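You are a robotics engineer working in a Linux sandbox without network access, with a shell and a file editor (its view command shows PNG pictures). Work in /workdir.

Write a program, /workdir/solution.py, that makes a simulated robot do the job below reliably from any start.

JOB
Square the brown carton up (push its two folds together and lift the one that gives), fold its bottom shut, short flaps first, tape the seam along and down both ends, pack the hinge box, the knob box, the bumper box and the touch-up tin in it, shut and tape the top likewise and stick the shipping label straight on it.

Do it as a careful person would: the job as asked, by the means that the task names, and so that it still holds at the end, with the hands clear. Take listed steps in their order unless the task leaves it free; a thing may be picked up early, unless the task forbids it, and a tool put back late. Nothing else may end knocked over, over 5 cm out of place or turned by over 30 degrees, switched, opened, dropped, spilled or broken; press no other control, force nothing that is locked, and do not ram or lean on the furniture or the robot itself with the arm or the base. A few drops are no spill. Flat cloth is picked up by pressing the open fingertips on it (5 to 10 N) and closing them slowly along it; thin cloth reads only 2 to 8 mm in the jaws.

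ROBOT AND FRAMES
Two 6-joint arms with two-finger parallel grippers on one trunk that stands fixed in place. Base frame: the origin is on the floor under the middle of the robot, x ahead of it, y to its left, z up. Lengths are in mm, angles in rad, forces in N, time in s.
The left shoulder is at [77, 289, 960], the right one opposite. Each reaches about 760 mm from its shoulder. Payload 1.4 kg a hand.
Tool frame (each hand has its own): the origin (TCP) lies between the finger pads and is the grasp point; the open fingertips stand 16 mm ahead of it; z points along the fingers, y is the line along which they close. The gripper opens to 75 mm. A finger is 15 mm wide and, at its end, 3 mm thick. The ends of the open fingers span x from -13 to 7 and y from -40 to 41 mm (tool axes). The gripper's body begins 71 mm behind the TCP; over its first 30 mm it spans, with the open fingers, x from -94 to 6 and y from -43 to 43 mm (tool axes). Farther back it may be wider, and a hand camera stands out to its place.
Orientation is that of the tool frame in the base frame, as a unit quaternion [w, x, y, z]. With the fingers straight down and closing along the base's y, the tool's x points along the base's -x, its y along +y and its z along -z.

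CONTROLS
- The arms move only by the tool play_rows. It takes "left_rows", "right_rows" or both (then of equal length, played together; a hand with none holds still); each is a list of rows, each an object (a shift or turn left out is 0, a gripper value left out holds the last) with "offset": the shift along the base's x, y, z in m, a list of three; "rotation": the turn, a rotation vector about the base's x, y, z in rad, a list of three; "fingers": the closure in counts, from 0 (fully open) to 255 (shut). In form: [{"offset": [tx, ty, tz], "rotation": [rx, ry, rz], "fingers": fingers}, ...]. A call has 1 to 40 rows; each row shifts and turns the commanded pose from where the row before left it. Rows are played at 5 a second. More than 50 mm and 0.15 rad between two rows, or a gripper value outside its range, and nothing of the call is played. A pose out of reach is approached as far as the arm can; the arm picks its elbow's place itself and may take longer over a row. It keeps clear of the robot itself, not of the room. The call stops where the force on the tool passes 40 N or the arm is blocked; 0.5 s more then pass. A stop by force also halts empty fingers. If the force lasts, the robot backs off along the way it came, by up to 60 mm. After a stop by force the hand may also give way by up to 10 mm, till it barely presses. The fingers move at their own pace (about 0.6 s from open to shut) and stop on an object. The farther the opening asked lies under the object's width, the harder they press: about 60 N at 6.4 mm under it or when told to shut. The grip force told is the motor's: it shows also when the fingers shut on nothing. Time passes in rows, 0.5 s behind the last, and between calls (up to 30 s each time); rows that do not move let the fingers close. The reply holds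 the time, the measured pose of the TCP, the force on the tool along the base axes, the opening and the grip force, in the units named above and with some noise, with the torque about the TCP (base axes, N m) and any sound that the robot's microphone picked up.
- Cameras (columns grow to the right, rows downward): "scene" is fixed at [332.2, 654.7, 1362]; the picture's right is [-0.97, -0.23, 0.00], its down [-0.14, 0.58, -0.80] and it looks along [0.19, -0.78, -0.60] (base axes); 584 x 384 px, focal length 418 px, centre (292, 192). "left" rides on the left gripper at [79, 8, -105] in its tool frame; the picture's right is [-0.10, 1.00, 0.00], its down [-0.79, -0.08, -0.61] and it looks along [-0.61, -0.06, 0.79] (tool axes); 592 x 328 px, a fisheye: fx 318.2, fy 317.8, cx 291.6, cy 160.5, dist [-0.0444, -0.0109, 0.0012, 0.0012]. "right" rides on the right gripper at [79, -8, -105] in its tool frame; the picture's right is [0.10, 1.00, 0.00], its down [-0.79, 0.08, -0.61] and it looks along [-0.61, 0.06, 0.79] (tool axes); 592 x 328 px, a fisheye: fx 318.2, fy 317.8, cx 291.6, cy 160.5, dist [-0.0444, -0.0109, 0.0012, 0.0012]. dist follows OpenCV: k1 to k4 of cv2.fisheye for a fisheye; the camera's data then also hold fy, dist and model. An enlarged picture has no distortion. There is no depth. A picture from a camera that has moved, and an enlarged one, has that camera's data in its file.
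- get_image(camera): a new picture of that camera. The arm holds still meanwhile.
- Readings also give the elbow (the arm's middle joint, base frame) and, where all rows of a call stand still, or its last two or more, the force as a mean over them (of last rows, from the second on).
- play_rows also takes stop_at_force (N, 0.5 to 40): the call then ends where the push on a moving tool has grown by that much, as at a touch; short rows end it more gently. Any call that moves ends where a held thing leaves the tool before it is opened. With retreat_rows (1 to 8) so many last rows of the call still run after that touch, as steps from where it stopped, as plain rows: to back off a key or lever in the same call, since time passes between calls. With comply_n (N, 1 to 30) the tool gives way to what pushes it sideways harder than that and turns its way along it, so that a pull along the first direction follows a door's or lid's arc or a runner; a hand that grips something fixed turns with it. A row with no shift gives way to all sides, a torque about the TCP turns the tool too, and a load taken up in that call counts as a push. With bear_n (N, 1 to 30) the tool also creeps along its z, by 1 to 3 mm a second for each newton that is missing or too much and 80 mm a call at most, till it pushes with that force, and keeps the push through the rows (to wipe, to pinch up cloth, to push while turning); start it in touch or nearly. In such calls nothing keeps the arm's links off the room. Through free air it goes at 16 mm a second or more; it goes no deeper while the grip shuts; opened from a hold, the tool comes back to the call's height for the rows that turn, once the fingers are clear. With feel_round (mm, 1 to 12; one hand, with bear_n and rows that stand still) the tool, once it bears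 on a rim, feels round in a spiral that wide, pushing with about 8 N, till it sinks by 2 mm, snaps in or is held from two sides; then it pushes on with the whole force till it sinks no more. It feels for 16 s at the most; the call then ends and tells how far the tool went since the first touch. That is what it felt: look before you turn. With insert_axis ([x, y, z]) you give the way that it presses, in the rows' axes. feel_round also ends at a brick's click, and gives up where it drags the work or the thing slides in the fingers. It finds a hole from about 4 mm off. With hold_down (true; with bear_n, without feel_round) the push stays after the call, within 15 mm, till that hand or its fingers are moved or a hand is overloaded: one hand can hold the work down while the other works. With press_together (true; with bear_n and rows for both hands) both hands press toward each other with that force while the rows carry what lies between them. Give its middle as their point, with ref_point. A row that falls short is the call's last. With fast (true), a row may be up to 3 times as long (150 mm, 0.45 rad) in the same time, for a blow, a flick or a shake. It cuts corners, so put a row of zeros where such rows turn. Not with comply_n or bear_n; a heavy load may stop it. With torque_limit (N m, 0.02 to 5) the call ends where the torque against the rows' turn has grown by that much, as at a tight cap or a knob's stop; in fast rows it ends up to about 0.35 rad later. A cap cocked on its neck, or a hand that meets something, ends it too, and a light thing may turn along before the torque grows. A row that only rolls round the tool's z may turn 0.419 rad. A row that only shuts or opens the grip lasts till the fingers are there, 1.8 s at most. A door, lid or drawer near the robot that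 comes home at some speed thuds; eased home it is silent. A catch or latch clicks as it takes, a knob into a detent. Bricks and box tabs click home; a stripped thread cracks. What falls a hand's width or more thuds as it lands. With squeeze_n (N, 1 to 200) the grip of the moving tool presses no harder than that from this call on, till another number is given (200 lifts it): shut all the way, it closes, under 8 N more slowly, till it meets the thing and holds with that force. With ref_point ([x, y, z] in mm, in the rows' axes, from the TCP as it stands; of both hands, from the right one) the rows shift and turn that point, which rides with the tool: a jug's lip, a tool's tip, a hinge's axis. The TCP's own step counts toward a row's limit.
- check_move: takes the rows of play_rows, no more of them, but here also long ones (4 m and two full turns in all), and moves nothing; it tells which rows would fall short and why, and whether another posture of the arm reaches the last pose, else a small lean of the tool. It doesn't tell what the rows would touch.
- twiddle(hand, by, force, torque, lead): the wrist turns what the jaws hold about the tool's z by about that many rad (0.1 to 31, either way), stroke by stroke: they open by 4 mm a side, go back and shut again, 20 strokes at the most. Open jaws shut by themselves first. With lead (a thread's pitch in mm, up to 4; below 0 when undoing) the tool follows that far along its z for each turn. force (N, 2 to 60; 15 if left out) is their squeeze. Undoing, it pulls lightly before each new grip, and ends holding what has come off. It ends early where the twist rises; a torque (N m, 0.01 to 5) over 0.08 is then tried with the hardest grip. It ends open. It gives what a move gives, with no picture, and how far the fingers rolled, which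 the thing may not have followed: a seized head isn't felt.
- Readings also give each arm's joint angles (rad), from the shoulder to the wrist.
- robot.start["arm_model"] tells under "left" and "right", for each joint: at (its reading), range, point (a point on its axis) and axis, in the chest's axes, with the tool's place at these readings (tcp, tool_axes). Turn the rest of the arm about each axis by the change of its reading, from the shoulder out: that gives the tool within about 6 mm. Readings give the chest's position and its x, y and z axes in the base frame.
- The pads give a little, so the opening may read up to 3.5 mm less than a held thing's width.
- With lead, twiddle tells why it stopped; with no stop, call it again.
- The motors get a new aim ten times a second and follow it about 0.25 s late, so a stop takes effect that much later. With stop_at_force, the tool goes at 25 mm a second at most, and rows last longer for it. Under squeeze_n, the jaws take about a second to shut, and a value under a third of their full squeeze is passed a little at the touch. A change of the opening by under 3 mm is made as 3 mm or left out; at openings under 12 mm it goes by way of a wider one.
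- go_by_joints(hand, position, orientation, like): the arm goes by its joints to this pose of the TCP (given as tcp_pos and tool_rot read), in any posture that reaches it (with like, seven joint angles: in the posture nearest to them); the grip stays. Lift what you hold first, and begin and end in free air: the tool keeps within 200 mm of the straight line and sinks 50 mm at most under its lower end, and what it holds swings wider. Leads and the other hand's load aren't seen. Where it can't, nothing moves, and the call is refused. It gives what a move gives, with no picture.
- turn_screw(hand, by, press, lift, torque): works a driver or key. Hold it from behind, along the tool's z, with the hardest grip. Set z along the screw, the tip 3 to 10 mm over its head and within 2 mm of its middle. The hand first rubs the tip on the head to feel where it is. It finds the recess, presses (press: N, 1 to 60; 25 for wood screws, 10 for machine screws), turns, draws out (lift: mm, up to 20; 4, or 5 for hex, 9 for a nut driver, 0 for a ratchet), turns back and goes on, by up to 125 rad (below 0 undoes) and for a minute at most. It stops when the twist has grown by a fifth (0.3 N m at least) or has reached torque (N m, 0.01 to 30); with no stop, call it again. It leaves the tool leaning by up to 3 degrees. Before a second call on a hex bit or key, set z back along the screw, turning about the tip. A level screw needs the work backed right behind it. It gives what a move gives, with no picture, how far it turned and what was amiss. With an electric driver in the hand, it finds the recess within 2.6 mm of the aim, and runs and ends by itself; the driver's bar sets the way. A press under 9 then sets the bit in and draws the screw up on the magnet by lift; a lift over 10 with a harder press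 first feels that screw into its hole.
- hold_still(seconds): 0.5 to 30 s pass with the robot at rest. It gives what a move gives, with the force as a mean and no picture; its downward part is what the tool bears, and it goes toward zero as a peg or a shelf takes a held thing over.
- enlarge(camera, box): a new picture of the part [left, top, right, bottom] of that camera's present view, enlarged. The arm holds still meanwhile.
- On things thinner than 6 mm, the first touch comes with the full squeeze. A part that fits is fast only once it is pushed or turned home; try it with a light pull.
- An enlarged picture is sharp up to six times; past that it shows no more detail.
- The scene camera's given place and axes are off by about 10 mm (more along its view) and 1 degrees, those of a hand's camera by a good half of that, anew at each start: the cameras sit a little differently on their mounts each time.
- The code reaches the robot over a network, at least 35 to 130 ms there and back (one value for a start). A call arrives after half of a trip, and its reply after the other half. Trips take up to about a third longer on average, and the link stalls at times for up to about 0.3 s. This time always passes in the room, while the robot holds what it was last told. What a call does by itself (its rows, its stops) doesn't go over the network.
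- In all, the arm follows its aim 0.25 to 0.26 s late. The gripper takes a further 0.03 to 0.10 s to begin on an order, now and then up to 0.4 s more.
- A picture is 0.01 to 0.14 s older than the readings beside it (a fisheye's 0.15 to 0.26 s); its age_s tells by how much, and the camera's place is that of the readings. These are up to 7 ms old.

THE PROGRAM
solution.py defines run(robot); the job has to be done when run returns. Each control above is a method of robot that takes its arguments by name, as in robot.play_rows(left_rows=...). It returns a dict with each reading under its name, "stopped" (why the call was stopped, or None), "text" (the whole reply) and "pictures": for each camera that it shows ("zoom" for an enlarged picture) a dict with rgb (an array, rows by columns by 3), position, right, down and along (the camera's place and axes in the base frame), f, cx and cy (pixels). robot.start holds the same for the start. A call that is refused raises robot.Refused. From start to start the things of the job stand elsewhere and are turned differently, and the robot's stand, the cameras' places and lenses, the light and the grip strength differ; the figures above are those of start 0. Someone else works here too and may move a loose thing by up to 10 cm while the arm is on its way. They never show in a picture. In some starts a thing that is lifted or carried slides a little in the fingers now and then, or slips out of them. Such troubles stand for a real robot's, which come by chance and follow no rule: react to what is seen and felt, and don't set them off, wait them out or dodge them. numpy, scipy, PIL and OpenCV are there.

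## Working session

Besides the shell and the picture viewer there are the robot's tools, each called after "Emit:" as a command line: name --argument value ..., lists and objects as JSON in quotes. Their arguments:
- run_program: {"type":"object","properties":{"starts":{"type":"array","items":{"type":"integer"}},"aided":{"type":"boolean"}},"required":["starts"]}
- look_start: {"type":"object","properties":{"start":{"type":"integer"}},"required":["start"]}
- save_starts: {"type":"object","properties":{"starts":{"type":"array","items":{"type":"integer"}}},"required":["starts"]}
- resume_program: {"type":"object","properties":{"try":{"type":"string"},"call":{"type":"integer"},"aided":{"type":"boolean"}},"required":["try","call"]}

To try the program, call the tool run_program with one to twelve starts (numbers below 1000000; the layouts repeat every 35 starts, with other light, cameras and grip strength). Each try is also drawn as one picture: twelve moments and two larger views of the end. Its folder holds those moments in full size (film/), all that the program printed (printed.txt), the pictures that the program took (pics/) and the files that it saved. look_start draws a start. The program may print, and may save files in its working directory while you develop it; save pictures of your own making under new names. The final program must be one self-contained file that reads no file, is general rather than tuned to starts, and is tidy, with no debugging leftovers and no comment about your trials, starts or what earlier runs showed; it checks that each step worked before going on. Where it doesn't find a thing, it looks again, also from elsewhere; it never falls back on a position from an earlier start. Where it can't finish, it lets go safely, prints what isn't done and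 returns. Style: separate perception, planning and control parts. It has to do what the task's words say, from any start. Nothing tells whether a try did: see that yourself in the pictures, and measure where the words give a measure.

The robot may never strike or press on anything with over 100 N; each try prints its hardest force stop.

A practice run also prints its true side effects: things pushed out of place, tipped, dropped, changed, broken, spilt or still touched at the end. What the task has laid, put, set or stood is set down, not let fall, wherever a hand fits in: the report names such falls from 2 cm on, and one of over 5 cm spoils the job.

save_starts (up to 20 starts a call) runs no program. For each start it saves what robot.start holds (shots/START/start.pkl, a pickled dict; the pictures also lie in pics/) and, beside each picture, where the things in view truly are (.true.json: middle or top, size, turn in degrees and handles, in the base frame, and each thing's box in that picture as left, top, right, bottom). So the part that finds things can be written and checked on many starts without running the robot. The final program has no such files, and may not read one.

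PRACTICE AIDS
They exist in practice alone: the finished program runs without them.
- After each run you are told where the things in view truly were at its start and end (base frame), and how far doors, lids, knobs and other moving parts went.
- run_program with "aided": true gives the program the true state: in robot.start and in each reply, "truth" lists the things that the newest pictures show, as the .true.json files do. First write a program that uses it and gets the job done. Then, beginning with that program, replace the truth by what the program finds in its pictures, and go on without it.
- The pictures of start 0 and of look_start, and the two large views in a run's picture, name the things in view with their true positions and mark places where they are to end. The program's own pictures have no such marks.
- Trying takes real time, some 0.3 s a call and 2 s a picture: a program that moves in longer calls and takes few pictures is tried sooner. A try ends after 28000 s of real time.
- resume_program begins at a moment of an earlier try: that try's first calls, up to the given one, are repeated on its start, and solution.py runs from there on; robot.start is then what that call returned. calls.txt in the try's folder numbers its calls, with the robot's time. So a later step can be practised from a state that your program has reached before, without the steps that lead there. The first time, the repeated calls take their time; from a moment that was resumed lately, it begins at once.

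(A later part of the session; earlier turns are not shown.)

```bash
cd /workdir && cat src/45_plangoods.py src/50_control.py src/60_job.py
```

```text
# ----------------------------------------------------------------------------
# Planning: grips and places for the goods
# ----------------------------------------------------------------------------

BITE = 16.0
FINGER_ROOM = (14, 36, 0)
SHOULDER = vec(60, -300, 0)


def reach_of(pose):
    """Distance (mm) and heading (degrees) of a place from the right shoulder."""
    x, y, _ = pose.p - SHOULDER
    return np.hypot(x, y), np.degrees(np.arctan2(y, x))


class GoodsPlanner:
    """Finds how the right hand can move one of the goods among the other things."""

    def __init__(self, job, name):
        self.job, self.arm = job, copy.copy(job.hands.right)
        self.pose, self.size = job.obstacles[name]
        self.round = self.size[0] == self.size[1]
        self.opening = min(75, self.size[1] + 20)
        self.others = [box for key, box in job.obstacles.items() if key != name]
        self.now = self.others + job.carton.panels
        self.later = self.others + Carton(job.places["pack"]).panels
        self.left = job.hands.left.spheres

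    def fits(self, tool, obstacles, opening):
        self.arm.prepare((0, 0, 40), opening)
        return all(ease(self.arm, tool.shifted(shift), self.left, obstacles) > 0.4
                   for shift in (0, 30 * EZ, -50 * tool.R[:, 2]))

    def grips(self, pose, obstacles, leans=((0, 0),)):
        """The tool's poses in the good's frame that fit at a place, for some pitches and rolls."""
        for (pitch, roll), turned in itertools.product(leans, range(0, 360, 30 if self.round else 180)):
            grip = at_tip(EZ * (self.size[2] / 2 - BITE), rz(turned) @ rx(roll) @ ry(pitch) @ DOWN)
            if self.fits(pose @ grip, obstacles, self.opening):
                yield grip, at_tip(grip((0, 0, TIP)), rz(turned) @ ry(pitch) @ DOWN)

    def gap(self, pose, boxes, spare=(0, 0, 0)):
        return box_gaps(placed(pose, box_spheres(np.add(self.size, spare))), boxes).min()

    def ready(self, pose):
        """Whether the good is out of the way there, and can be taken from straight above when it is packed."""
        return self.gap(pose, self.job.reserved) > 0 and any(self.grips(pose, self.later))

    def spots(self):
        """Free places on the table, the most out of the way first."""
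        places = itertools.product(np.arange(self.job.edge + 42, 600, 16), np.arange(-620, -120, 16))
        kept = self.job.reserved + [(pose, np.add(size, FINGER_ROOM)) for pose, size in self.others if size[0] < 100]
        for x, y in sorted(places, key=lambda place: place[1] + 0.6 * place[0]):
            middle = np.array([(x, y, self.pose.p[2], 28)])
            if box_gaps(middle, self.now + self.job.reserved)[0] > 0:
                for yaw in range(0, 360, 30):
                    spot = standing(x, y, yaw, self.pose.p[2])
                    if self.gap(spot, kept) > 4 and self.gap(spot, self.now, FINGER_ROOM) > 4:
                        yield spot

    def relocation(self):
        """A grip, the way in which it comes to hold the good, and a place where the good is ready; or None."""
        leans = sorted(itertools.product(range(-48, 49, 12), (0, -9, 9)), key=lambda lean: abs(lean[0]) + 3 * abs(lean[1]))
        grips = list(itertools.islice(self.grips(self.pose, self.now, leans), 2))
        for spot in self.spots() if grips else ():
            for grip, hold in grips:
                if self.fits(spot @ hold, self.now, self.opening) and self.ready(spot):
                    return grip, hold, spot
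        return None

    def drag(self):
        """An opening, the tool's pose on the good's top and a place that is better to reach; or None."""
        def awkwardness(pose):
            distance, heading = reach_of(pose)
            return max(distance + (0 if self.round else abs(wrap(pose.yaw - heading, 180))), 480)

        least = min(5, self.gap(self.pose, self.now) - 2)
        goals = [Pose(self.pose.p + rz(heading)[:, 0] * length, rz(twist) @ self.pose.R) for length, twist, heading
                 in itertools.product((35, 60, 90, 130), (0, -25, 25, -50, 50), range(90, 300, 15))]
        for goal in sorted(goals, key=awkwardness):
            if awkwardness(goal) > awkwardness(self.pose) - 15:
                break
            if any(self.gap(self.pose.blend(goal, share), self.now) < least for share in (1, 0.8, 0.6, 0.4, 0.2)):
                continue
            styles = ((32, 0),) if self.pose.gap(goal)[1] > 0.1 else ((32, 0), (0, 60), (0, -60))
            for (opening, roll), lean, swing in itertools.product(styles, (20, 35, 45, 53, 62, 70), (0, -25, 25)):
                R = rz(reach_of(self.pose)[1] + swing) @ ry(-lean) @ rz(roll) @ DOWN
                touch = self.pose.inverse() @ Pose(self.pose.p + EZ * self.size[2] / 2, R) @ Pose((-5, 0, -TIP))
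                if all(self.fits(pose @ touch, self.now, opening) for pose in (self.pose, goal)):
                    return opening, touch, goal
        return None


def next_move(job, names):
    """The planner of a good that is not yet ready, with its relocation or else its drag; None when all are ready."""
    planners = {name: GoodsPlanner(job, name) for name in sorted(names, key=lambda name: reach_of(job.obstacles[name][0]))}
    waiting = {name: planner for name, planner in planners.items() if not planner.ready(planner.pose)}
    for method, (name, planner) in itertools.product((GoodsPlanner.relocation, GoodsPlanner.drag), waiting.items()):
        plan = method(planner)
        if plan:
            return name, method, plan
    if waiting:
        raise Failure(f"the {' and the '.join(waiting)} cannot be brought within reach")
    return None


def work_places(edge, gun):
    """Where the carton is turned, packed and taped, and the room that this takes on the table."""
    x, y = max(410, edge + 100), np.clip(gun.p[1] - 360, -15, 55)
    near = max(410, edge + 75)
    places = {"turn": (x, y), "tape": (max(417, edge + 90), min(y, 25)),
              "pack": standing(near, min(y, np.interp(near, (412, 450), (25, 0))), 114, ON_BOTTOM)}
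    reserved = [(Pose((x, y + 30, TABLE)), (296, 430, 300)), (Pose((x + 27, y, TABLE)), (125, 556, 300))]
    return places, reserved


# ----------------------------------------------------------------------------
# Control
# ----------------------------------------------------------------------------

class Aim:
    """Where a tool is to be, with what force it is to push there, and how its fingers are to stand."""

    def __init__(self, pose, force=(0, 0, 0), fingers=None):
        self.pose, self.force, self.fingers = pose, np.array(force, float), fingers

    def blend(self, other, t):
        return Aim(self.pose.blend(other.pose, t), self.force + t * (other.force - self.force), other.fingers)


class Arm:
    """One arm's readings and command, which leads the aim by the joints' friction and give."""

    def __init__(self, hand, reply):
        self.hand = hand
        self.build = Build(hand)
        self.prepare((0, 0, TIP), 75)
        self.release()
        self.read(reply)
        self.restart()

    def read(self, reply):
        w, x, y, z = reply[self.hand + "_tool_rot"]
        self.reading = Pose(reply[self.hand + "_tcp_pos"], Rotation.from_quat([x, y, z, w]).as_matrix())
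        self.q = arm_joints(self.hand, self.reading)[0]
        self.width = reply[self.hand + "_width"]
        self.force = np.array(reply[self.hand + "_ft_force"], float)

    def restart(self):
        """Go on from where the arm is, as the robot does at the start and after a stop."""
        self.command, self.sense, self.trim = self.reading, np.zeros(6), np.zeros(6)
        self.aim = Aim(self.pose)

    def rebuild(self, errors):
        before = self.pose
        self.build = Build(self.hand, errors)
        self.aim = Aim(self.pose @ before.inverse() @ self.aim.pose)

    @property
    def torques(self):
        """What the gears bear (N m)."""
        return weight_torques(self.hand, self.q) - JOINT_STIFFNESS * (arm_joints(self.hand, self.command)[0] - self.q)

    @property
    def pose(self):
        return self.build.tool(self.q, self.torques)

    @property
    def push(self):
        """The force (N) at the contact, judged by how far the joints trail their command."""
        friction = self.sense * (JOINT_LAG + JOINT_LAG_PER_NM * np.abs(self.torques))
        effort = JOINT_STIFFNESS * (arm_joints(self.hand, self.command)[0] - self.q - friction)
        effort -= joint_torques(self.hand, self.q, self.load[0], self.load[1] * EZ)
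        levers = joint_torques(self.hand, self.q, self.contact, np.eye(3))
        doubt = JOINT_STIFFNESS * JOINT_LAG
        return np.linalg.lstsq(levers / doubt[:, None], effort / doubt, rcond=None)[0]

    @property
    def point(self):
        """Where the contact is."""
        return self.pose(self.contact)

    def prepare(self, contact, opening):
        """Choose the point of the tool that is to touch next, and the opening with which the hand travels."""
        self.contact, self.opening = vec(*contact), opening

    def touching(self, point, R):
        """The tool pose that has the contact at a point."""
        return Pose(point, R) @ Pose(-self.contact)

    def hold(self, thing, spheres, weight):
        """Note that the hand holds a thing, whose pose is given in the tool frame."""
        self.held, self.load = (placed(thing, spheres),), (thing.p, weight)

    def release(self):
        self.held, self.load = (), (vec(0, 0, 0), 0.0)

    @property
    def spheres(self):
        return placed(self.build.seat, arm_spheres(self.hand, self.build.joints(self.pose)[0], self.width, self.held))

    def spheres_at(self, q):
        return placed(self.build.seat, arm_spheres(self.hand, q, self.width if self.held else self.opening, self.held))

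    def joints_for(self, pose):
        q, margin = self.build.joints(pose)
        if margin < -0.05:
            raise Failure(f"the {self.hand} hand cannot reach {pose.p.round()}")
        return q

    def command_for(self, aim):
        """Advance to the next aim and give the pose to command for it."""
        q = self.joints_for(aim.pose)
        self.sense = np.clip(self.sense + (q - self.build.joints(self.aim.pose)[0]) / 0.003, -1, 1)
        self.aim = aim
        weight = weight_torques(self.hand, q)
        effort = (joint_torques(self.hand, q, self.contact, aim.force)
                  + joint_torques(self.hand, q, self.load[0], self.load[1] * EZ))
        lead = self.sense * (JOINT_LAG + JOINT_LAG_PER_NM * np.abs(effort - weight)) + effort / JOINT_STIFFNESS
        q = q + lead + self.trim - self.build.twist(weight - JOINT_STIFFNESS * lead)
        q = np.clip(q, JOINT_RANGE[:, 0] + 0.03, JOINT_RANGE[:, 1] - 0.03)
        q[2] = max(q[2], FOREARM_BEND + 0.2)
        return arm_chain(self.hand, q)[0]

    def correct(self):
        """Lead the joints on by what they still lack."""
        lack = self.build.joints(self.aim.pose)[0] - self.build.joints(self.pose)[0]
        self.trim = np.clip(self.trim + 0.9 * lack * (self.sense == np.sign(lack)), -0.03, 0.03)
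        self.sense = np.where(np.abs(lack) > 0.002, np.sign(lack), self.sense)


class Hands:
    """Moves both arms along aims."""

    def __init__(self, robot):
        self.robot = robot
        self.arms = {hand: Arm(hand, robot.start) for hand in SIDE}
        self.left, self.right = self.arms["left"], self.arms["right"]

    def __getitem__(self, hand):
        return self.arms[hand]

    def move(self, speed=180.0, rest=0, options=None, **paths):
        """Take each named hand through its aims (or poses) at a speed in mm/s; paths run in step."""
        paths = {hand: [a if isinstance(a, Aim) else Aim(a) for a in (path if isinstance(path, list) else [path])]
                 for hand, path in paths.items()}
        rows = {hand: [] for hand in paths}
        last = {hand: self[hand].aim for hand in paths}
        for index in range(max(map(len, paths.values()))):
            goals = {hand: path[min(index, len(path) - 1)] for hand, path in paths.items()}
            count = 1
            for hand, goal in goals.items():
                distance, angle = last[hand].pose.gap(goal.pose)
                push = np.linalg.norm(goal.force - last[hand].force)
                count = max(count, 5 * max(distance, 250 * angle, 3 * push) / speed, angle / 0.135)
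            count = int(np.ceil(count - 1e-6))
            for hand, goal in goals.items():
                rows[hand] += [last[hand].blend(goal, (k + 1) / count) for k in range(count)]
            last = goals
        if speed > 55:
            for hand, aims in rows.items():
                before = ([self[hand].aim] + aims)[-2]
                aims[-1:] = [before.blend(aims[-1], share) for share in (0.6, 0.88, 1)]
        self.play({hand: aims + [aims[-1]] * rest for hand, aims in rows.items()}, options or {})

    def play(self, aims, options):
        """Play one aim a row."""
        rows = {hand: [] for hand in aims}
        for together in zip(*aims.values()):
            commands = {hand: self[hand].command_for(aim) for hand, aim in zip(aims, together)}
            gaps = np.array([self[hand].command.gap(command) for hand, command in commands.items()])
            parts = int(max(1, np.ceil((gaps / (49.0, 0.149)).max())))
            for (hand, command), aim in zip(commands.items(), together):
                arm = self[hand]
                row = {"offset": ((command.p - arm.command.p) / parts / 1000).tolist(),
                       "rotation": (turn_vector(command.R @ arm.command.R.T) / parts).tolist()}
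                if aim.fingers is not None:
                    row["fingers"] = int(np.clip(round(255 * (1 - aim.fingers / 75)), 0, 255))
                rows[hand] += [row] * parts
                arm.command = command
        for first in range(0, len(next(iter(rows.values()))), 40):
            reply = self.robot.play_rows(**{hand + "_rows": r[first:first + 40] for hand, r in rows.items()}, **options)
            for arm in self.arms.values():
                arm.read(reply)
            if reply["stopped"] or "out of reach" in reply["text"]:
                for hand in rows:
                    self.take_over(hand, bool(reply["stopped"]))
                raise Failure("an arm was held up on its way")

    def take_over(self, hand, at_reading):
        """Get to know an arm's command again after a call that ended early."""
        arm = self[hand]
        arm.restart()
        if not at_reading:
            x, y, z, w = Rotation.from_matrix(arm.command.R).as_quat().tolist()
            with contextlib.suppress(self.robot.Refused):
                arm.read(self.robot.go_by_joints(hand=hand, position=arm.command.p.tolist(), orientation=[w, x, y, z]))

    def wait(self, seconds):
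        reply = self.robot.hold_still(seconds=seconds)
        for arm in self.arms.values():
            arm.read(reply)

    def settle(self, *hands, within=1.5):
        """Bring free hands to their aims more exactly."""
        self.wait(0.5)
        for _ in range(3):
            off = [hand for hand in hands if np.linalg.norm(
                self[hand].pose(self[hand].contact) - self[hand].aim.pose(self[hand].contact)) > within]
            if not off:
                return
            for hand in off:
                self[hand].correct()
            self.play({hand: [self[hand].aim] * 2 for hand in off}, {})

    def travel(self, hand, goal, obstacles, speed=230.0):
        """Take a hand to a pose along a way that keeps clear of the obstacles and the other arm."""
        arm = self[hand]
        way = find_way(arm, self[OTHER[hand]].spheres, obstacles,
                       arm.build.joints(arm.aim.pose)[0], arm.joints_for(goal))
        poses = [arm.build.seat @ arm_chain(hand, q)[0] for q in way]
        steps = [max(np.multiply(a.gap(b), (1, 340))) for a, b in zip(poses, poses[1:])]
        along = np.cumsum(np.r_[0, np.maximum(steps, 1e-3)])
        strides = np.cumsum([0.5] + [1] * int(along[-1] * 5 / speed - 0.8) + [0.7, 0.4, 0.2])
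        marks = np.interp(strides[:-1] / strides[-1] * along[-1], along, range(len(poses)))
        path = [poses[int(mark)].blend(poses[int(mark) + 1], mark % 1) for mark in marks] + [goal]
        arm.trim = np.zeros(6)
        fingers = None if arm.held else arm.opening
        self.play({hand: [Aim(pose, fingers=fingers) for pose in path + [goal]]}, {})

    def grip(self, squeeze=200.0, **widths):
        """Set the opening (mm) of the named hands."""
        aims = {hand: [Aim(self[hand].aim.pose, self[hand].aim.force, width)] * 3 for hand, width in widths.items()}
        self.play(aims, {"squeeze_n": squeeze})


# ----------------------------------------------------------------------------
# The job
# ----------------------------------------------------------------------------

SURVEY = {"left": [(0.6, 0.34, 1.73, 1.25, 1.26, 0.25), (-0.47, 0.4, 2.34, 0.97, 0.55, 1.07),
                   (0.35, -0.03, 1.05, 1.14, 1.19, 1.76), (0.6, -0.22, 2.32, 0.59, 2.11, -0.25),
                   (0.47, 0.46, 1.67, 1.36, 2.2, -1.28), (0.33, 0.17, 2.08, 0.23, 1.17, -1.85),
                   (-0.16, 0.32, 1.7, 1.14, 1.34, -1.42), (-0.36, 0.01, 1.32, 1.27, 1.83, -1.03)],
          "right": [(-0.16, -0.13, 2.57, 0.03, 0.38, 1.82), (0.46, 1.12, 0.93, 1.39, 0.45, 1.79),
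                    (-0.35, 0.34, 2.4, 1.16, 0.47, 0.67), (0.78, 0.45, 1.67, 1.12, 1.83, 0.46),
                    (0.58, -0.11, 1.57, 0.72, 2.22, -0.9), (0.8, 0.5, 1.77, 0.78, 2.04, -1.66),
                    (0.12, 0.32, 1.92, 0.57, 0.86, -1.27), (-0.32, 0.71, 1.41, 1.21, 0.6, -1.81)]}
REST = {"left": (-1.0, -0.25, 1.75, 1.3, 1.4, -0.3), "right": (-0.1, -0.25, 1.75, 1.3, 1.5, -0.1)}


class Job:
    """What the steps share: the hands, the eyes and where the things are."""

    def __init__(self, robot):
        self.hands = Hands(robot)
        self.eyes = Eyes(robot, self.hands)
        self.obstacles = {"things": (Pose((600, 0, TABLE)), (900, 1500, 170)),
                          "leaflet": (Pose((760, 250, 900), ry(20)), (150, 700, 500))}
        self.place = self.carton = None

    def boxes(self, carton=None):
        carton = carton or self.carton
        return list(self.obstacles.values()) + (carton.panels if carton else [])

    def travel(self, hand, goal):
        self.hands.travel(hand, goal, self.boxes())

    def tuned(self, paths, cartons, size):
        return tuned(self.hands, paths, [self.boxes(carton) for carton in cartons], size)

    def leaned(self, paths, cartons):
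        return leaned(self.hands, paths, [self.boxes(carton) for carton in cartons])

    def take_posture(self, hand, q):
        self.hands[hand].prepare((0, 0, TIP), 75)
        self.travel(hand, self.hands[hand].build.seat @ arm_chain(hand, q)[0])

    def rest(self, hand):
        self.take_posture(hand, REST[hand])


def survey(job):
    """Look at the flat carton from many postures, to learn where it is and how the arms are built."""
    views = []
    job.rest("right")
    for hand in SIDE:
        for q in SURVEY[hand] + [REST[hand]]:
            job.take_posture(hand, q)
            views.append(job.eyes.look(hand))
    place = guess_flat_carton(views)
    if place is None:
        raise Failure("no flat carton is to be seen")
    job.place, errors, misfit = calibrate(views, place)
    for hand in SIDE:
        job.hands[hand].rebuild(errors[hand])
    for view in views:
        build = job.hands[view.camera].build
        view.pose = build.tool(*view.posture) @ build.mount
    log("CAL", job.place, misfit, *[(e / Build.SPREAD) for e in errors.values()])
    return views
```

```bash
cd /workdir && cat src/63_carry.py src/65_flaps.py src/70_gun.py src/75_goods.py
```

```text
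def carry(job, paths, cartons, axis, force):
    """Clamp the carton along one of its axes between both hands' fingertips and take it through some places."""
    hands = job.hands
    aims = {hand: [Aim(pose, -SIDE[hand] * force * carton.pose.R @ axis) for pose, carton in zip(path, cartons)]
            for hand, path in paths.items()}

    def off(aim, gap):
        return aim.pose.shifted(-gap * unit(aim.force))

    for hand, path in aims.items():
        job.travel(hand, off(path[0], 28))
    hands.move(60, **{hand: off(path[0], 10) for hand, path in aims.items()})
    hands.settle(*SIDE, within=3)
    hands.move(40, **{hand: [path[0].pose, path[0]] for hand, path in aims.items()})
    hands.move(100, **{hand: path[1:-1] for hand, path in aims.items()})
    hands.move(45, **{hand: [path[-1]] * 3 + [path[-1].pose, off(path[-1], 30)] for hand, path in aims.items()})
    job.carton = cartons[-1]


def tumble(job, grip, tilt, height):
    """Roll the carton forward by a quarter turn; grip is the way from its middle to where its ends are held."""
    start = Pose(job.carton.pose.p, rz(wrap(job.carton.pose.yaw - 90, 180)))
    end = Pose((*job.places["turn"], height), ry(90))
    frames = [start]
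    for share in (0, 0.25, 0.5, 0.75, 1):
        frame = start.blend(end, share)
        frame.p[2] = TABLE + 22 + (start.p[2] - TABLE) * cosd(90 * share) + (height - TABLE) * sind(90 * share)
        frames.append(frame)
    frames.append(end)
    cartons = [job.carton.moved(frame @ start.inverse() @ job.carton.pose) for frame in frames]

    def paths(numbers):
        spin, *tilts = vec(24, tilt, tilt) + np.degrees(numbers)
        return {hand: [frame @ job.hands[hand].touching(grip + side * END * EY,
                                                        ry(spin) @ rz(side * lean) @ rx(-90 * side) @ DOWN)
                       for frame in frames] for (hand, side), lean in zip(SIDE.items(), tilts)}

    for hand in SIDE:
        job.hands[hand].prepare((4, 0, TIP), 45)
    carry(job, job.tuned(paths, cartons, 3), cartons, EX * np.sign(job.carton.pose.R[1, 0]), 6)


def shift_carton(job, place, yaw):
    """Slide the standing carton to a place and a yaw, by its ends or, when it points far ahead, by its sides."""
    start = job.carton.pose
    end = standing(*place, yaw, start.p[2])
    cartons = [job.carton.moved(start.blend(end, share).shifted(lift * EZ))
               for share, lift in ((0, 0), (0.02, 4), (0.33, 4), (0.67, 4), (0.95, 4), (1, 0))]
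    by_ends = min(start.yaw, yaw) > 40

    def grip(hand, pose):
        side = SIDE[hand]
        if by_ends:
            return pose((side * (END + 2), 0, 25)), rz(0.7 * (pose.yaw - 90)) @ rx(-27 * side) @ ry(-10 - 10 * side)
        return pose((0, side * (FLANK + 2), 25)), pose.R @ rx(-27 * side) @ ry(19 * side - 19)

    paths = {}
    for hand in SIDE:
        job.hands[hand].prepare((3, 0, TIP), 0)
        grips = [grip(hand, carton.pose) for carton in cartons]
        paths[hand] = [job.hands[hand].touching(point, R @ DOWN) for point, R in grips]
    carry(job, job.leaned(paths, cartons), cartons, EX if by_ends else EY, 4 + 0.5 * job.payload)


def fold_pair(job, flaps, angles, radius, along, leans, torque):
    """Fold two facing upper flaps with closed fingertips, and hold them till their creases have set.

    Each hand has its flap and the tool's axes, in the carton's frame, at some of the angles.
    """
    hands, carton = job.hands, job.carton
    cartons = [carton.folded({flap: max(angle, carton.upper[flap]) for flap in flaps.values()}) for angle in angles]
    paths, pushes = {}, {}
    for hand, flap in flaps.items():
        keys = leans[hand]
        turns = Slerp(list(keys), Rotation.from_matrix(list(keys.values())))(np.clip(angles, min(keys), max(keys)))
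        points, ways = zip(*[carton.folded({flap: angle}).on_flap(flap, radius, SIDE[hand] * along) for angle in angles])
        paths[hand] = [hands[hand].touching(point, carton.pose.R @ R @ DOWN) for point, R in zip(points, turns.as_matrix())]
        pushes[hand] = [way * 1000 * torque / radius * np.clip((angle - carton.upper[flap]) / 20, 0, 1)
                        for way, angle in zip(ways, angles)]
    paths = job.leaned(paths, cartons)
    for hand, path in paths.items():
        job.travel(hand, path[0])
    hands.settle(*SIDE, within=3)
    hands.move(90, **{hand: list(map(Aim, path, pushes[hand])) for hand, path in paths.items()})
    hands.wait(8)
    reached = {flap: carton.flap_angle(flap, hands[hand].point) for hand, flap in flaps.items()}
    log("  FOLD", reached)
    free = np.searchsorted(angles, 0.3 * min(reached.values()))
    hands.move(110, **{hand: path[free:][::-1] for hand, path in paths.items()})
    job.carton = carton.folded({flap: 0.6 * angle for flap, angle in reached.items()})
    return min(reached.values())


def fold_short_flaps(job):
    """Press the short flaps so far in that they stay level."""
    leans = {}
    for hand, side in SIDE.items():
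        job.hands[hand].prepare((-1, 0, TIP), 0)
        leans[hand] = {angle: rz(-90) @ rx(-side * tilt) @ ry(pitch)
                       for angle, tilt, pitch in ((0, 55, -15), (90, 20, 0), (135, 2, 8))}
    angles = [-20, 0, 20, 45, 70, 95, 120, 140, 157]
    return fold_pair(job, {"left": LEFT, "right": RIGHT}, angles, 54, 33, leans, 0.2) > 140


def crease_long_flaps(job):
    """Lay the long flaps down on the short ones; they spring back to stand half shut."""
    for hand in SIDE:
        job.hands[hand].prepare((3, 0, TIP), 0)
    leans = {"left": {0: rx(-50), 90: rx(-35)}, "right": {0: rx(30) @ ry(-38), 90: rx(25) @ ry(-25)}}
    return fold_pair(job, {"left": NEAR, "right": FAR}, [-15, 0, 15, 30, 50, 70, 92], 68, 0, leans, 0.48) > 80


GUN_WEIGHT = 4.0
FORWARD_GRIP, BACKWARD_GRIP = Pose((-75, -16, -3), DOWN), Pose((-55, -16, -3), rz(180) @ DOWN)


def take_gun(job, grip):
    """Grip the lying gun's handle with the left hand."""
    hands, arm = job.hands, job.hands.left
    arm.prepare((0, 0, 0), 65)
    gun = find_gun(job)
    job.travel("left", (gun @ grip).shifted(90 * EZ))
    hands.move(100, left=gun @ grip)
    hands.settle("left")
    hands.grip(left=0)
    arm.hold(grip.inverse(), gun_spheres(), GUN_WEIGHT)
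    job.obstacles.pop("gun", None)
    return gun


def lay_gun(job, gun, grip):
    """Set the held gun down from just above its place and leave it."""
    hands = job.hands
    hands.settle("left", within=3)
    hands.move(50, rest=1, left=[gun @ grip, Aim(gun @ grip, -GUN_WEIGHT * EZ)])
    hands.left.release()
    hands.left.aim = Aim(gun @ grip)
    hands.grip(left=60)
    hands.move(left=(gun @ grip).shifted(90 * EZ))
    job.gun = gun
    job.obstacles["gun"] = (gun, (307, 125, 58))


def swing_gun(job, grip, goal):
    """Move the lying gun to a place near by, just above the table."""
    gun = take_gun(job, grip)
    job.hands.move(110, left=[(gun.blend(goal, share) @ grip).shifted(18 * EZ) for share in np.linspace(0, 1, 5)])
    lay_gun(job, goal, grip)


class Seam:
    """Aims for the gun's roller and for the hand that holds the flaps, along the carton's upper seam."""

    def __init__(self, job, grip):
        self.hands, self.grip = job.hands, grip
        self.top = job.carton.pose @ Pose(LID * EZ)
        self.lean = np.interp(self.top.p[0], (420, 475), (56, 62))
        job.hands.left.contact = grip.inverse()(ROLLER)
        job.hands.right.prepare((6, 0, TIP), 75)

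    def roller(self, along, up, slope, push=0, press=0):
        """The roller's middle at a place, with the handle rising ahead of it at a slope (degrees)."""
        gun = self.top @ Pose((along, 0, up), ry(-slope) @ rz(180) @ rx(90)) @ Pose(-ROLLER)
        return Aim(gun @ self.grip, self.top.R @ (push, 0, -press))

    def holder(self, place, heading, lean, push, press):
        return Aim(self.top @ self.hands.right.touching(place, rz(heading) @ ry(-lean) @ DOWN),
                   self.top.R @ (push, 0, -press))

    def astride(self, up=0, push=0, press=0, heading=62, aside=0):
        """One fingertip on each long flap, ahead of the roller."""
        return self.holder((40, aside, up), heading, self.lean, push, press)

    def beside(self, up=0, push=0, press=0, aside=-63):
        """Both fingertips on one long flap, out of the roller's way."""
        return self.holder((-20, aside, up), 72, 52, push, press)

    def roll(self, *aims, speed=50, **holder):
        """Take the roller through aims, and tell where it has got to."""
        self.hands.move(speed, rest=1, left=list(aims), **holder)
        log("  R", self.top.inverse()(self.hands.left.point), self.top.R.T @ self.hands.left.push)
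        return self.top.inverse()(self.hands.left.point)


def hold_flaps_shut(job, seam):
    hands = job.hands
    job.travel("right", seam.astride(78, heading=45).pose)
    hands.settle("right", within=2.5)
    hands.move(50, rest=2, right=[seam.astride(48, heading=45), seam.astride(15, press=9, heading=52),
                                  seam.astride(press=14)])
    log("  HOLD", seam.top.inverse()(hands.right.point))
    job.carton = job.carton.folded({NEAR: 90, FAR: 90})


def draw_tape(job, seam):
    """Roll the tape up one end, along the seam and down the other end, and cut it."""
    wall, top, roller = END + ROLLER_RADIUS, ROLLER_RADIUS, seam.roller
    job.travel("left", roller(-wall - 35, -48, 92).pose)
    seam.roll(roller(-wall - 7, -48, 90))
    job.hands.settle("left")
    seam.roll(roller(-wall, -48, 90, push=7), speed=30, right=seam.astride(push=-6, press=14))
    up = -33 - seam.roll(roller(-wall, -25, 90, push=7))[2]
    seam.roll(roller(-wall, up, 90, push=7))
    seam.roll(roller(-wall, up, 90, push=1), right=seam.astride(press=14))
    along = -112 - 116 - seam.roll(roller(-wall, top, 90, push=1), roller(-116, top + 2, 90), roller(-116, top, 90, press=2))[0]
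    seam.roll(roller(along, top, 90, press=2), roller(along, top, 90, press=8), roller(-55, top, 88, press=8))
    seam.roll(roller(-55, top, 88, press=10), speed=80,
              right=[seam.astride(), seam.astride(15), seam.astride(15, aside=-80), seam.beside(15, aside=-80),
                     seam.beside(15), seam.beside(), seam.beside(press=14)])
    along = 90 + 113 - seam.roll(roller(30, top, 62, press=8), roller(90, top, 42, press=7.5))[0]
    seam.roll(roller(along, top, 42, press=7.5))
    up = -20 - seam.roll(roller(along, top, 42, press=2), roller(along + 20, top, 42, press=2),
                         roller(along + 26, -5, 42), roller(along + 26, -8, 42, push=-2))[2]
    seam.roll(roller(wall + 3, up, 42, push=-2))
    seam.roll(roller(wall + 3, up, 42, push=-7.5), right=seam.beside(push=6, press=14))
    seam.roll(roller(wall + 3, up - 38, 42, push=-7.5))
    seam.roll(roller(wall + 3, up - 38, 42, push=-2), right=seam.beside(push=1, press=14))
    seam.roll(roller(wall + 3, up - 66, 42, push=-2))
    seam.roll(roller(wall + 3, up - 66, 52, push=-2), roller(wall + 9, up - 66, 62, push=-5), right=seam.beside(push=3, press=14))
    seam.roll(roller(wall + 9, up - 66, 62), roller(wall + 45, up - 55, 62), right=seam.beside(press=14))


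def tape_seam(job):
    job.rest("right")
    gun = take_gun(job, BACKWARD_GRIP)
    job.hands.move(100, left=(gun @ BACKWARD_GRIP).shifted(110 * EZ))
    seam = Seam(job, BACKWARD_GRIP)
    hold_flaps_shut(job, seam)
    draw_tape(job, seam)
    job.hands.move(80, right=[seam.beside(), seam.beside(35, aside=-80)])
    job.rest("right")
    job.hands.left.contact = vec(0, 0, 0)
    job.travel("left", (gun @ BACKWARD_GRIP).shifted(90 * EZ))
    job.hands.move(100, left=(gun @ BACKWARD_GRIP).shifted(20 * EZ))
    lay_gun(job, gun, BACKWARD_GRIP)


GOOD_WEIGHT = 1.0


def take_good(job, name, grip, hold):
    """Grip a good and lift it a little; False if it was not where it had been seen or was missed."""
    hands, arm = job.hands, job.hands.right
    planned, size = job.obstacles[name]
    back = Pose(-52 * EZ)
    arm.prepare((0, 0, TIP), min(75, size[1] + 20))
    job.travel("right", planned @ grip @ back)
    pose = find_good(job, name)
    if max(np.divide(pose.gap(planned), (15, 0.25))) > 1:
        return False
    hands.move(70, right=pose @ grip @ Pose(-28 * EZ))
    hands.settle("right", within=2)
    hands.move(50, right=pose @ grip)
    hands.settle("right")
    hands.grip(35, right=0)
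    if abs(arm.width - size[1] + 1.5) > 4:
        hands.grip(right=arm.opening)
        hands.move(80, right=pose @ grip @ back)
        return False
    del job.obstacles[name]
    arm.hold(hold.inverse(), box_spheres(size), GOOD_WEIGHT)
    hands.move(80, right=(pose @ grip).shifted(30 * EZ))
    return True


def leave_good(job, name, tool, spare):
    """Set the held good down from just above its place and open the fingers by some mm."""
    hands, arm = job.hands, job.hands.right
    hands.move(80, right=tool.shifted(12 * EZ))
    hands.settle("right")
    hands.move(35, right=[tool, Aim(tool, -(GOOD_WEIGHT + 0.5) * EZ)])
    arm.release()
    arm.aim = Aim(tool)
    arm.opening = GOODS[name][1][1] + spare
    hands.grip(right=arm.opening)


def relocate_good(job, name, grip, hold, spot):
    if take_good(job, name, grip, hold):
        job.travel("right", (spot @ hold).shifted(30 * EZ))
        leave_good(job, name, spot @ hold, 16)
        job.hands.move(90, right=spot @ hold @ Pose(-52 * EZ))
        job.obstacles[name] = (spot, GOODS[name][1])
        find_good(job, name)


def drag_good(job, name, opening, touch, goal):
    """Draw a good over the table with the fingertips pressed on its top."""
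    hands, planned = job.hands, job.obstacles[name][0]
    hands.right.prepare((5, 0, TIP), opening)
    job.travel("right", (planned @ touch @ Pose(-25 * EZ)).shifted(18 * EZ))
    pose = find_good(job, name)
    if max(np.divide(pose.gap(planned), (15, 0.25))) < 1:
        hands.move(60, right=(pose @ touch).shifted(10 * EZ))
        hands.settle("right", within=2.5)
        hands.move(45, rest=1, right=[pose @ touch] + [Aim(pose.blend(goal, share) @ touch, -4 * EZ) for share in (0, 0, 0.5, 1)])
        hands.move(60, right=[(goal @ touch).shifted(15 * EZ), (goal @ touch @ Pose(-25 * EZ)).shifted(22 * EZ)])
        job.obstacles[name] = (goal, GOODS[name][1])
        find_good(job, name)


def gather_goods(job, names):
    """Bring the goods out of the carton's way and within easy reach."""
    for _ in range(14):
        move = next_move(job, names)
        if move is None:
            return
        name, method, plan = move
        log("  MOVE", name, method.__name__, plan[2].p, round(plan[2].yaw))
        (relocate_good if method is GoodsPlanner.relocation else drag_good)(job, name, *plan)
    raise Failure("the goods do not stay where they are put")


def inside(job, across, height, along=0):
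    """The right tool's pose in or above the open carton; it leans so that the wrist passes the flaps."""
    carton = job.carton.pose
    point = np.r_[carton((along, across, 0))[:2], height]
    high = turn(cross(unit((point - SHOULDER) * (1, 1, 0)), EZ) * np.interp(height, (850, 980), (0, 0.27)))
    low = np.interp(height, (768, 782), (1, 0)) * np.degrees((40 - across) / (HAND + TIP))
    return at_tip(point, high @ carton.R @ rx(-low) @ rz(180) @ DOWN)


def pack_good(job, name, across, support, nudge=0):
    """Set a good down in the carton, and push it on toward a long wall."""
    hands, size = job.hands, GOODS[name][1]
    for _ in range(4):
        gather_goods(job, [name])
        planner = GoodsPlanner(job, name)
        grips = next(planner.grips(planner.pose, planner.now), None)
        if grips and take_good(job, name, *grips):
            break
    else:
        raise Failure(f"the {name} could not be picked up")
    seat, rim = support + size[2] - BITE, ON_BOTTOM + WALL / 2 + FLAP
    entry = np.clip(across, -15, 15)
    job.travel("right", inside(job, entry, rim + 22 + size[2] - BITE))
    hands.move(110, right=[inside(job, entry, height) for height in (910, 860)])
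    hands.settle("right", within=2)
    hands.move(80, right=inside(job, across, max(seat + 20, 815)))
    leave_good(job, name, inside(job, across, seat), 7)
    above = seat + BITE + 12
    hands.move(70, right=inside(job, across, above))
    if nudge:
        side, low = np.sign(nudge), max(seat, 763)
        behind = across - side * (size[1] / 2 + 15)
        hands.move(70, right=[Aim(inside(job, behind, above), fingers=0)] * 2 + [inside(job, behind, low)])
        hands.settle("right", within=2.5)
        hands.move(40, rest=1, right=inside(job, nudge - side * (size[1] / 2 + 4.5), low))
        hands.move(70, right=inside(job, 12 * side, low + 15))
    hands.move(140, right=[inside(job, 0, height) for height in (850, 910, rim + 30)])
```

```bash
cd /workdir && cat exp/dev.py exp/stub.py exp/e36.py dry.py sub.py; grep -n -A14 '#42[0-9]' runs/054_start8/log.txt | cut -c1-200 | tail -40
```

```text
# ---- development harness
import pickle, time, json, os, traceback
np.set_printoptions(linewidth=250,suppress=True,precision=1)
DRY=False
class Proxy:
    def __init__(s,robot,n0=0): s._r=robot; s.n=n0; s.start=robot.start; s.Refused=robot.Refused; s.last=robot.start; s.T={}; s._t(robot.start)
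    def _t(s,r):
        s.now={t['name'].replace('brown carton ',''):t for t in r.get('truth',[])}; s.T.update(s.now)
    def __getattr__(s,k):
        f=getattr(s._r,k)
        def g(**kw):
            r=f(**kw); s.n+=1; s._t(r)
            if 'time_s' in r: s.last=r
            if r['stopped']: log('  STOP',s.n,r['stopped'])
            for l in r['text'].split('\n'):
                if k=='play_rows' and not l.startswith(('time_s','left_','right_','chest','left joints','right joints','stops so')): log('  TEXT',s.n,l)
            if k!='play_rows' and r.get('pictures'): s.pic=r['pictures']
            return r
        return g
_lf=[]; _S={}
def log(*a):
    if not _lf: _lf.append(open('log.txt','w'))
    print(*a,file=_lf[0],flush=True)
def abbr(n): return ''.join(w[0] for w in n.split()).upper()
def tline(T):
    c=T.get('brown carton')
    return ' '.join(f"{abbr(n)}={t['now']:.0f}" for n,t in sorted(T.items(),key=lambda x:x[0].split()[::-1]) if 'now' in t)+(f" C={c['centre']} yaw {c['yaw']} tilt {c['tilt']}" if c else '')
def TL(tag=''): log(f"  T#{_S['robot'].n}",tag,tline(_S['robot'].now))
class _P(pickle.Pickler):
    def persistent_id(s,o): return 'robot' if type(o) is Proxy else None
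class _U(pickle.Unpickler):
    def persistent_load(s,i): return _S['robot']
    def find_class(s,m,n): return globals()[n] if n in globals() and not m.startswith(('numpy','scipy')) else super().find_class(m,n)
def save(tag=None):
    r=_S['robot']
    with open(f'st/{r.n}.pkl','wb') as f: _P(f).dump((_S['job'],r.T))
    if tag: log(f"== {tag} at call {r.n} t{r.last['time_s']}")
_play=Hands.play
def play(self,aims,options):
    ok=_play(self,aims,options); r=self.robot
    for h in aims:
        a=self[h]; log(f"#{r.n} t{r.last['time_s']} {h[0]} aim",a.aim.pose(a.contact),'err',a.pose(a.contact)-a.aim.pose(a.contact),np.degrees(turn_vector(a.pose.R@a.aim.pose.R.T)),'P',a.push,'w',a.width)
    save(); return ok
Hands.play=play
_look=Eyes.look
def look(self,*a,**k):
    v=_look(self,*a,**k); r=self.robot; p=dict(r.pic.get('zoom') if v.camera not in r.pic else r.pic[v.camera]); p['rgb']=cv2.imencode('.png',p['rgb'])[1]
    pickle.dump((p,v.camera,v.pose.p,v.pose.R,v.posture,cv2.imencode('.png',v.hidden)[1],r.now),open(f'st/v{r.n:04d}.pkl','wb')); v.n=r.n; save(); return v
Eyes.look=look
def snap(cam='scene',tag=''):
    robot=_S['robot']; r=robot.get_image(camera=cam); TL(tag)
    cv2.imwrite(f'st/{robot.n:03d}_{cam}_{tag}.png',r['pictures'][cam]['rgb'][...,::-1]); return robot.now
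def zoomat(P,rad=200,tag=''):
    robot=_S['robot']; pic=robot.start['pictures']['scene']
    d=np.array(P,float)-pic['position']; z=d@pic['along']; u,v=pic['cx']+pic['f']*(d@pic['right'])/z,pic['cy']+pic['f']*(d@pic['down'])/z; s=rad*pic['f']/z
    r=robot.enlarge(camera='scene',box=[int(max(0,u-s*1.52)),int(max(0,v-s)),int(min(584,u+s*1.52)),int(min(384,v+s))]); TL(tag)
    cv2.imwrite(f'st/{robot.n:03d}_z_{tag}.png',r['pictures']['zoom']['rgb'][...,::-1]); return robot.now
def setup(robot):
    import sys,types
    if __name__ not in sys.modules or not hasattr(sys.modules[__name__],'Arm'):
        m=sys.modules.setdefault(__name__,types.ModuleType(__name__)); m.__dict__.update({k:v for k,v in globals().items() if isinstance(v,type)})
    os.makedirs('st',exist_ok=True)
    robot=_S['robot']=Proxy(robot,RESUME[1] if RESUME else 0); job=Job(robot)
    if RESUME:
        n=RESUME[1]
        while not os.path.exists(f'/workdir/runs/{RESUME[0]}/st/{n}.pkl'): n-=1; assert n>0
        old,T=_U(open(f'/workdir/runs/{RESUME[0]}/st/{n}.pkl','rb')).load(); robot.T={**T,**robot.T}
        for o,w in [(old,job),(old.eyes,job.eyes),(old.hands,job.hands)]+[(old.hands[h],job.hands[h]) for h in SIDE]:
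            for k,v in w.__dict__.items(): o.__dict__.setdefault(k,v)
        job=old
        robot.start['pictures']['scene']=pickle.load(open(f'/workdir/runs/{RESUME[0]}/st/scene.pkl','rb'))
    pickle.dump(robot.start['pictures']['scene'],open('st/scene.pkl','wb')); _S['job']=job
    return robot,job
def run(robot):
    robot,job=setup(robot)
    try: main(robot,job,job.hands)
    except Exception: log('ERROR',traceback.format_exc()[-700:]); DRY and print(traceback.format_exc()[-700:])
def handzoom(hand,P,rad,tag=''):
    robot=_S['robot']; v=_S['job'].eyes.look(hand); u,w=v.project(P)[0]; s=rad*318/np.linalg.norm(np.array(P)-v.pose.p); rgb=v.rgb
    box=[int(max(0,u-s*1.5)),int(max(0,w-s)),int(min(592,u+s*1.5)),int(min(328,w+s))]
    if box[2]-box[0]>20 and box[3]-box[1]>20: rgb=robot.enlarge(camera=hand,box=box)['pictures']['zoom']['rgb']
    cv2.imwrite(f'st/{robot.n:03d}_{hand}z_{tag}.png',rgb[...,::-1])
def gl():
    t=_S['robot'].now.get('red tape gun')
    if t: log('   gun',t['centre'],t['yaw'],t['tilt'],t['handles'])
def gauge():
    job=_S['job']
    if not hasattr(job,'gauge'): job.gauge=Pose((419.85,163.57,0),rz(-88.84))@Pose((425,155,0),rz(-90)).inverse()
    return job.gauge
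def true_carton(look=True):
    """frame with +z toward the designated bottom"""
    r=_S['robot']
    if look and not DRY: r.get_image(camera='scene')
    T=r.T if DRY else r.now; th=next((T[n]['now'] for n in ('left wall','right wall') if n in T),None) or 180-T['back wall']['now']
    P=carton_panels(Pose(),th); a=[];b=[]
    for i,n in enumerate(('front','right','back','left')):
        w='brown carton' if i==0 else n+' wall'
        if w in T: a.append(P[i][0].p); b.append(T[w]['centre'])
        for e,s in (('bottom',1),('top',-1)):
            if f'{n} {e} flap' in T and not DRY: a.append(P[i][0].p+s*EZ*P[i][1][2]/2); b.append(T[f'{n} {e} flap']['pivot'])
    a=np.array(a); b=np.array(b); R=Rotation.align_vectors(b-b.mean(0),a-a.mean(0))[0].as_matrix()
    C=gauge()@Pose(b.mean(0)-R@a.mean(0),R); log('  C',C.p,'x',C.R[:,0]*100,'z',C.R[:,2]*100,tline(T)); return C
ROL=vec(141,-50,0)
def gun_at(P,d,psi):
    gx=-(cosd(psi)*d+sind(psi)*EZ); gy=-sind(psi)*d+cosd(psi)*EZ
    R=np.column_stack([gx,gy,np.cross(gx,gy)]); return Pose(P-R@ROL,R)
def true_gun():
    r=_S['robot']; r.get_image(camera='scene'); t=r.T['red tape gun']; gl(); return gauge()@Pose(t['centre'],rz(t['yaw']))
def find_carton(job):
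    vs=[job.eyes.look(c) for c in ('left','right','scene')]
    if DRY: return
    cv2.imwrite(f'st/{vs[-1].n:03d}_c.png',vs[-1].rgb[...,::-1])
    C=true_carton(False); P=job.carton.pose
    d=wrap(C.yaw-P.yaw,180); log('  CE',C.p-P.p,round(d,1))
    job.carton=job.carton.moved(Pose((*C.p[:2],P.p[2]),rz(d)@P.R))
def tpose(n):
    t=_S['robot'].T[n]; return gauge()@Pose(t['centre'],rz(t['yaw']))
def find_good(job,name):
    if DRY: return job.obstacles[name][0]
    job.eyes.look('right')
    job.eyes.look('scene'); job.obstacles[name]=(tpose(name),GOODS[name][1]); return job.obstacles[name][0]
def find_gun(job):
    job.eyes.look('scene'); gl(); return job.gun if DRY else tpose('red tape gun')
def GL(job):
    for n in GOODS:
        t=_S['robot'].now.get(n)
        if t: P=job.carton.pose.inverse()@tpose(n); log('  G',n,P.p,round(wrap(P.yaw,180)),t['tilt'])
exec(open('/workdir/exp/stub.py').read())
if DRY: find_good=lambda job,n: job.obstacles[n][0]
def main(robot,job,H):
    job.edge=225; job.places,job.reserved=work_places(225,Pose((444,402,0)))
    gather_goods(job,GOODS); save('gathered')
    for n,a,s,g in (('knob box',-27,FLOOR,-59),('bumper box',22,FLOOR-2,62),('hinge box',6,FLOOR,0),('touch-up tin',6,FLOOR+45,0)):
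        pack_good(job,n,a,s,g); job.payload+=1
        H.right.prepare((0,0,TIP),75); job.travel('right',vantage(H.right,job.carton.pose((0,0,-20)),vec(0,-20,330),H.left.spheres,job.boxes())); snap('right'); GL(job); find_carton(job); save(n)
    assert fold_short_flaps(job); find_carton(job); save('short')
    shift_carton(job,job.places['tape'],45); find_carton(job); save('az45')
    assert crease_long_flaps(job); find_carton(job); save('long')
    shift_carton(job,job.places['tape'],29); job.rest('left'); find_carton(job); save('az29')
    tape_seam(job); job.rest('left'); zoomat(job.carton.pose.p,150); save('taped')
#!/usr/bin/env python3
"""Kinematic dry run of solution.py against a fake robot."""
import os,sys,pickle,runpy,re,glob,shutil,numpy as np
from scipy.spatial.transform import Rotation as Ro
shutil.rmtree('/tmp/dry',ignore_errors=True); os.makedirs('/tmp/dry'); os.chdir('/tmp/dry')
G=runpy.run_path('/workdir/solution.py'); G=G['run'].__globals__; S=G['_S']
class Fake:
    class Refused(Exception): pass
    def __init__(s):
        s.start=pickle.load(open('/workdir/shots/8/start.pkl','rb')); s.start['text']=''; s.start['stopped']=None; import json; s.rows=0
        if not G['RESUME']: s.start['truth']=sum([json.load(open(f))['things'] for f in glob.glob('/workdir/shots/8/pics/*.true.json')],[])
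    def __getattr__(s,k):
        def f(**kw):
            r=dict(s.start); r['pictures']=dict(r['pictures'],zoom=r['pictures']['scene'])
            s.rows+=max(len(kw.get('left_rows',[])),len(kw.get('right_rows',[])))
            for h,a in S['job'].hands.arms.items():
                q=a.build.joints(a.aim.pose)[0]; p=G['arm_chain'](h,q-a.build.twist(G['weight_torques'](h,q)))[0]
                r[h+'_tcp_pos']=p.p; r[h+'_tool_rot']=np.roll(Ro.from_matrix(p.R).as_quat(),1); r[h+'_width']=a.width if a.aim.fingers is None else a.aim.fingers
                if kw.get('squeeze_n')==35 and h=='right' or a.held: r[h+'_width']=a.opening-21.5 if h=='right' else 21
            return r
        return f
G['DRY']=True; worst={}
def j(self,pose):
    q,m=self.build.joints(pose); k=(S['robot'].n+1,self.hand)
    if m<0.08 and m<worst.get(k,(9,))[0]: worst[k]=(m,q,pose.p)
    return q
G['Arm'].joints_for=j
gaps={}
cf=G['Arm'].command_for
def c(self,aim):
    r=cf(self,aim); H=S['job'].hands
    sp=[G['placed'](a.build.seat,G['arm_spheres'](a.hand,a.build.joints(a.aim.pose)[0],a.width,a.held)) for a in H.arms.values()]
    g=G['arm_gap'](*sp); k=S['robot'].n+1
    if g<10: gaps[k]=min(g,gaps.get(k,99))
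    def segs(a):
        t,P,_=G['arm_chain'](a.hand,G['arm_joints'](a.hand,r if a is self else a.command)[0]); return [np.linspace(a,b,12) for a,b in ((P[1],P[2]),(P[2],P[3]),(P[3],P[4]),(P[4],t.p))]
    A,B=map(segs,H.arms.values()); g=min(G['cdist'](x[3],y[i]).min()-m for x,y in ((A,B),(B,A)) for i,m in ((0,100),(1,85),(2,85)))
    if g<15: guard[k]=min(round(g),guard.get(k,99))
    return r
guard={}
G['Arm'].command_for=c
f=Fake(); G['run'](f)
for k,(m,q,p) in worst.items(): print('TIGHT',k,round(m,2),' '.join('%.2f'%x for x in q),p.round())
os.system('grep LEAN log.txt | cut -c1-150')
print('GAPS',{k:round(g) for k,g in gaps.items()},'GUARD',guard)
print('dry ok, rows',f.rows)
def sub(p,*pairs):
    import glob
    p=p if '/' in p or p.endswith('.py') else glob.glob('/workdir/src/'+p+'*')[0]
    s=open(p).read()
    for a,b in zip(pairs[::2],pairs[1::2]):
        assert a in s,(p,a); s=s.replace(a,b)
    open(p,'w').write(s)
def cut(p,a,b,new):
    import glob
    p=p if '/' in p or p.endswith('.py') else glob.glob('/workdir/src/'+p+'*')[0]
    s=open(p).read(); i=s.index(a); j=s.index(b,i+1) if b else len(s)
    open(p,'w').write(s[:i]+new+s[j:])
82:#422 t771.6 r aim [ 265.9 -333.6  820.5] err [-0.5  0.  -0. ] [-0.2 -0.5  0.2] P [-0.1  0.1 -0.3] w 71.9
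83:#426 t774.2 r aim [ 265.9 -333.6  796.5] err [-2.9  0.3 -3.2] [ 0.2  0.3 -0.1] P [-0.3 -0.4  3. ] w 71.9
84:#428 t776.3 r aim [ 265.9 -333.6  796.5] err [-2.1 -0.5 -1. ] [-0.1 -0.3 -0.1] P [-0.   0.2 -0.3] w 71.9
85:#429 t777.3 r aim [ 265.9 -333.6  796.5] err [-0.4 -0.  -0.5] [-0.3  0.1  0.1] P [-0.1  0.1  1.4] w 71.9
86-  TEXT 430 right hand out of reach, approached as far as the arm can: row 2 (row 2: the arm would meet the robot's body; short by 10.0 mm and 0.0 rad)
87-ERROR y", line 1451, in pack_good
88-    if grips and take_good(job, name, *grips):
89-                 ~~~~~~~~~^^^^^^^^^^^^^^^^^^^
90-  File "solution.py", line 1374, in take_good
91-    hands.move(50, right=pose @ grip)
92-    ~~~~~~~~~~^^^^^^^^^^^^^^^^^^^^^^^
93-  File "solution.py", line 982, in move
94-    self.play({hand: aims + [aims[-1]] * rest for hand, aims in rows.items()}, options or {})
95-    ~~~~~~~~~^^^^^^^^^^^^^^^^^^^^^^^^^^^^^^^^^^^^^^^^^^^^^^^^^^^^^^^^^^^^^^^^^^^^^^^^^^^^^^^^
96-  File "solution.py", line 1514, in play
97-    ok=_play(self,aims,options); r=self.robot
98-  File "solution.py", line 1006, in play
99-    raise Failure("an arm was held up on its way")
```

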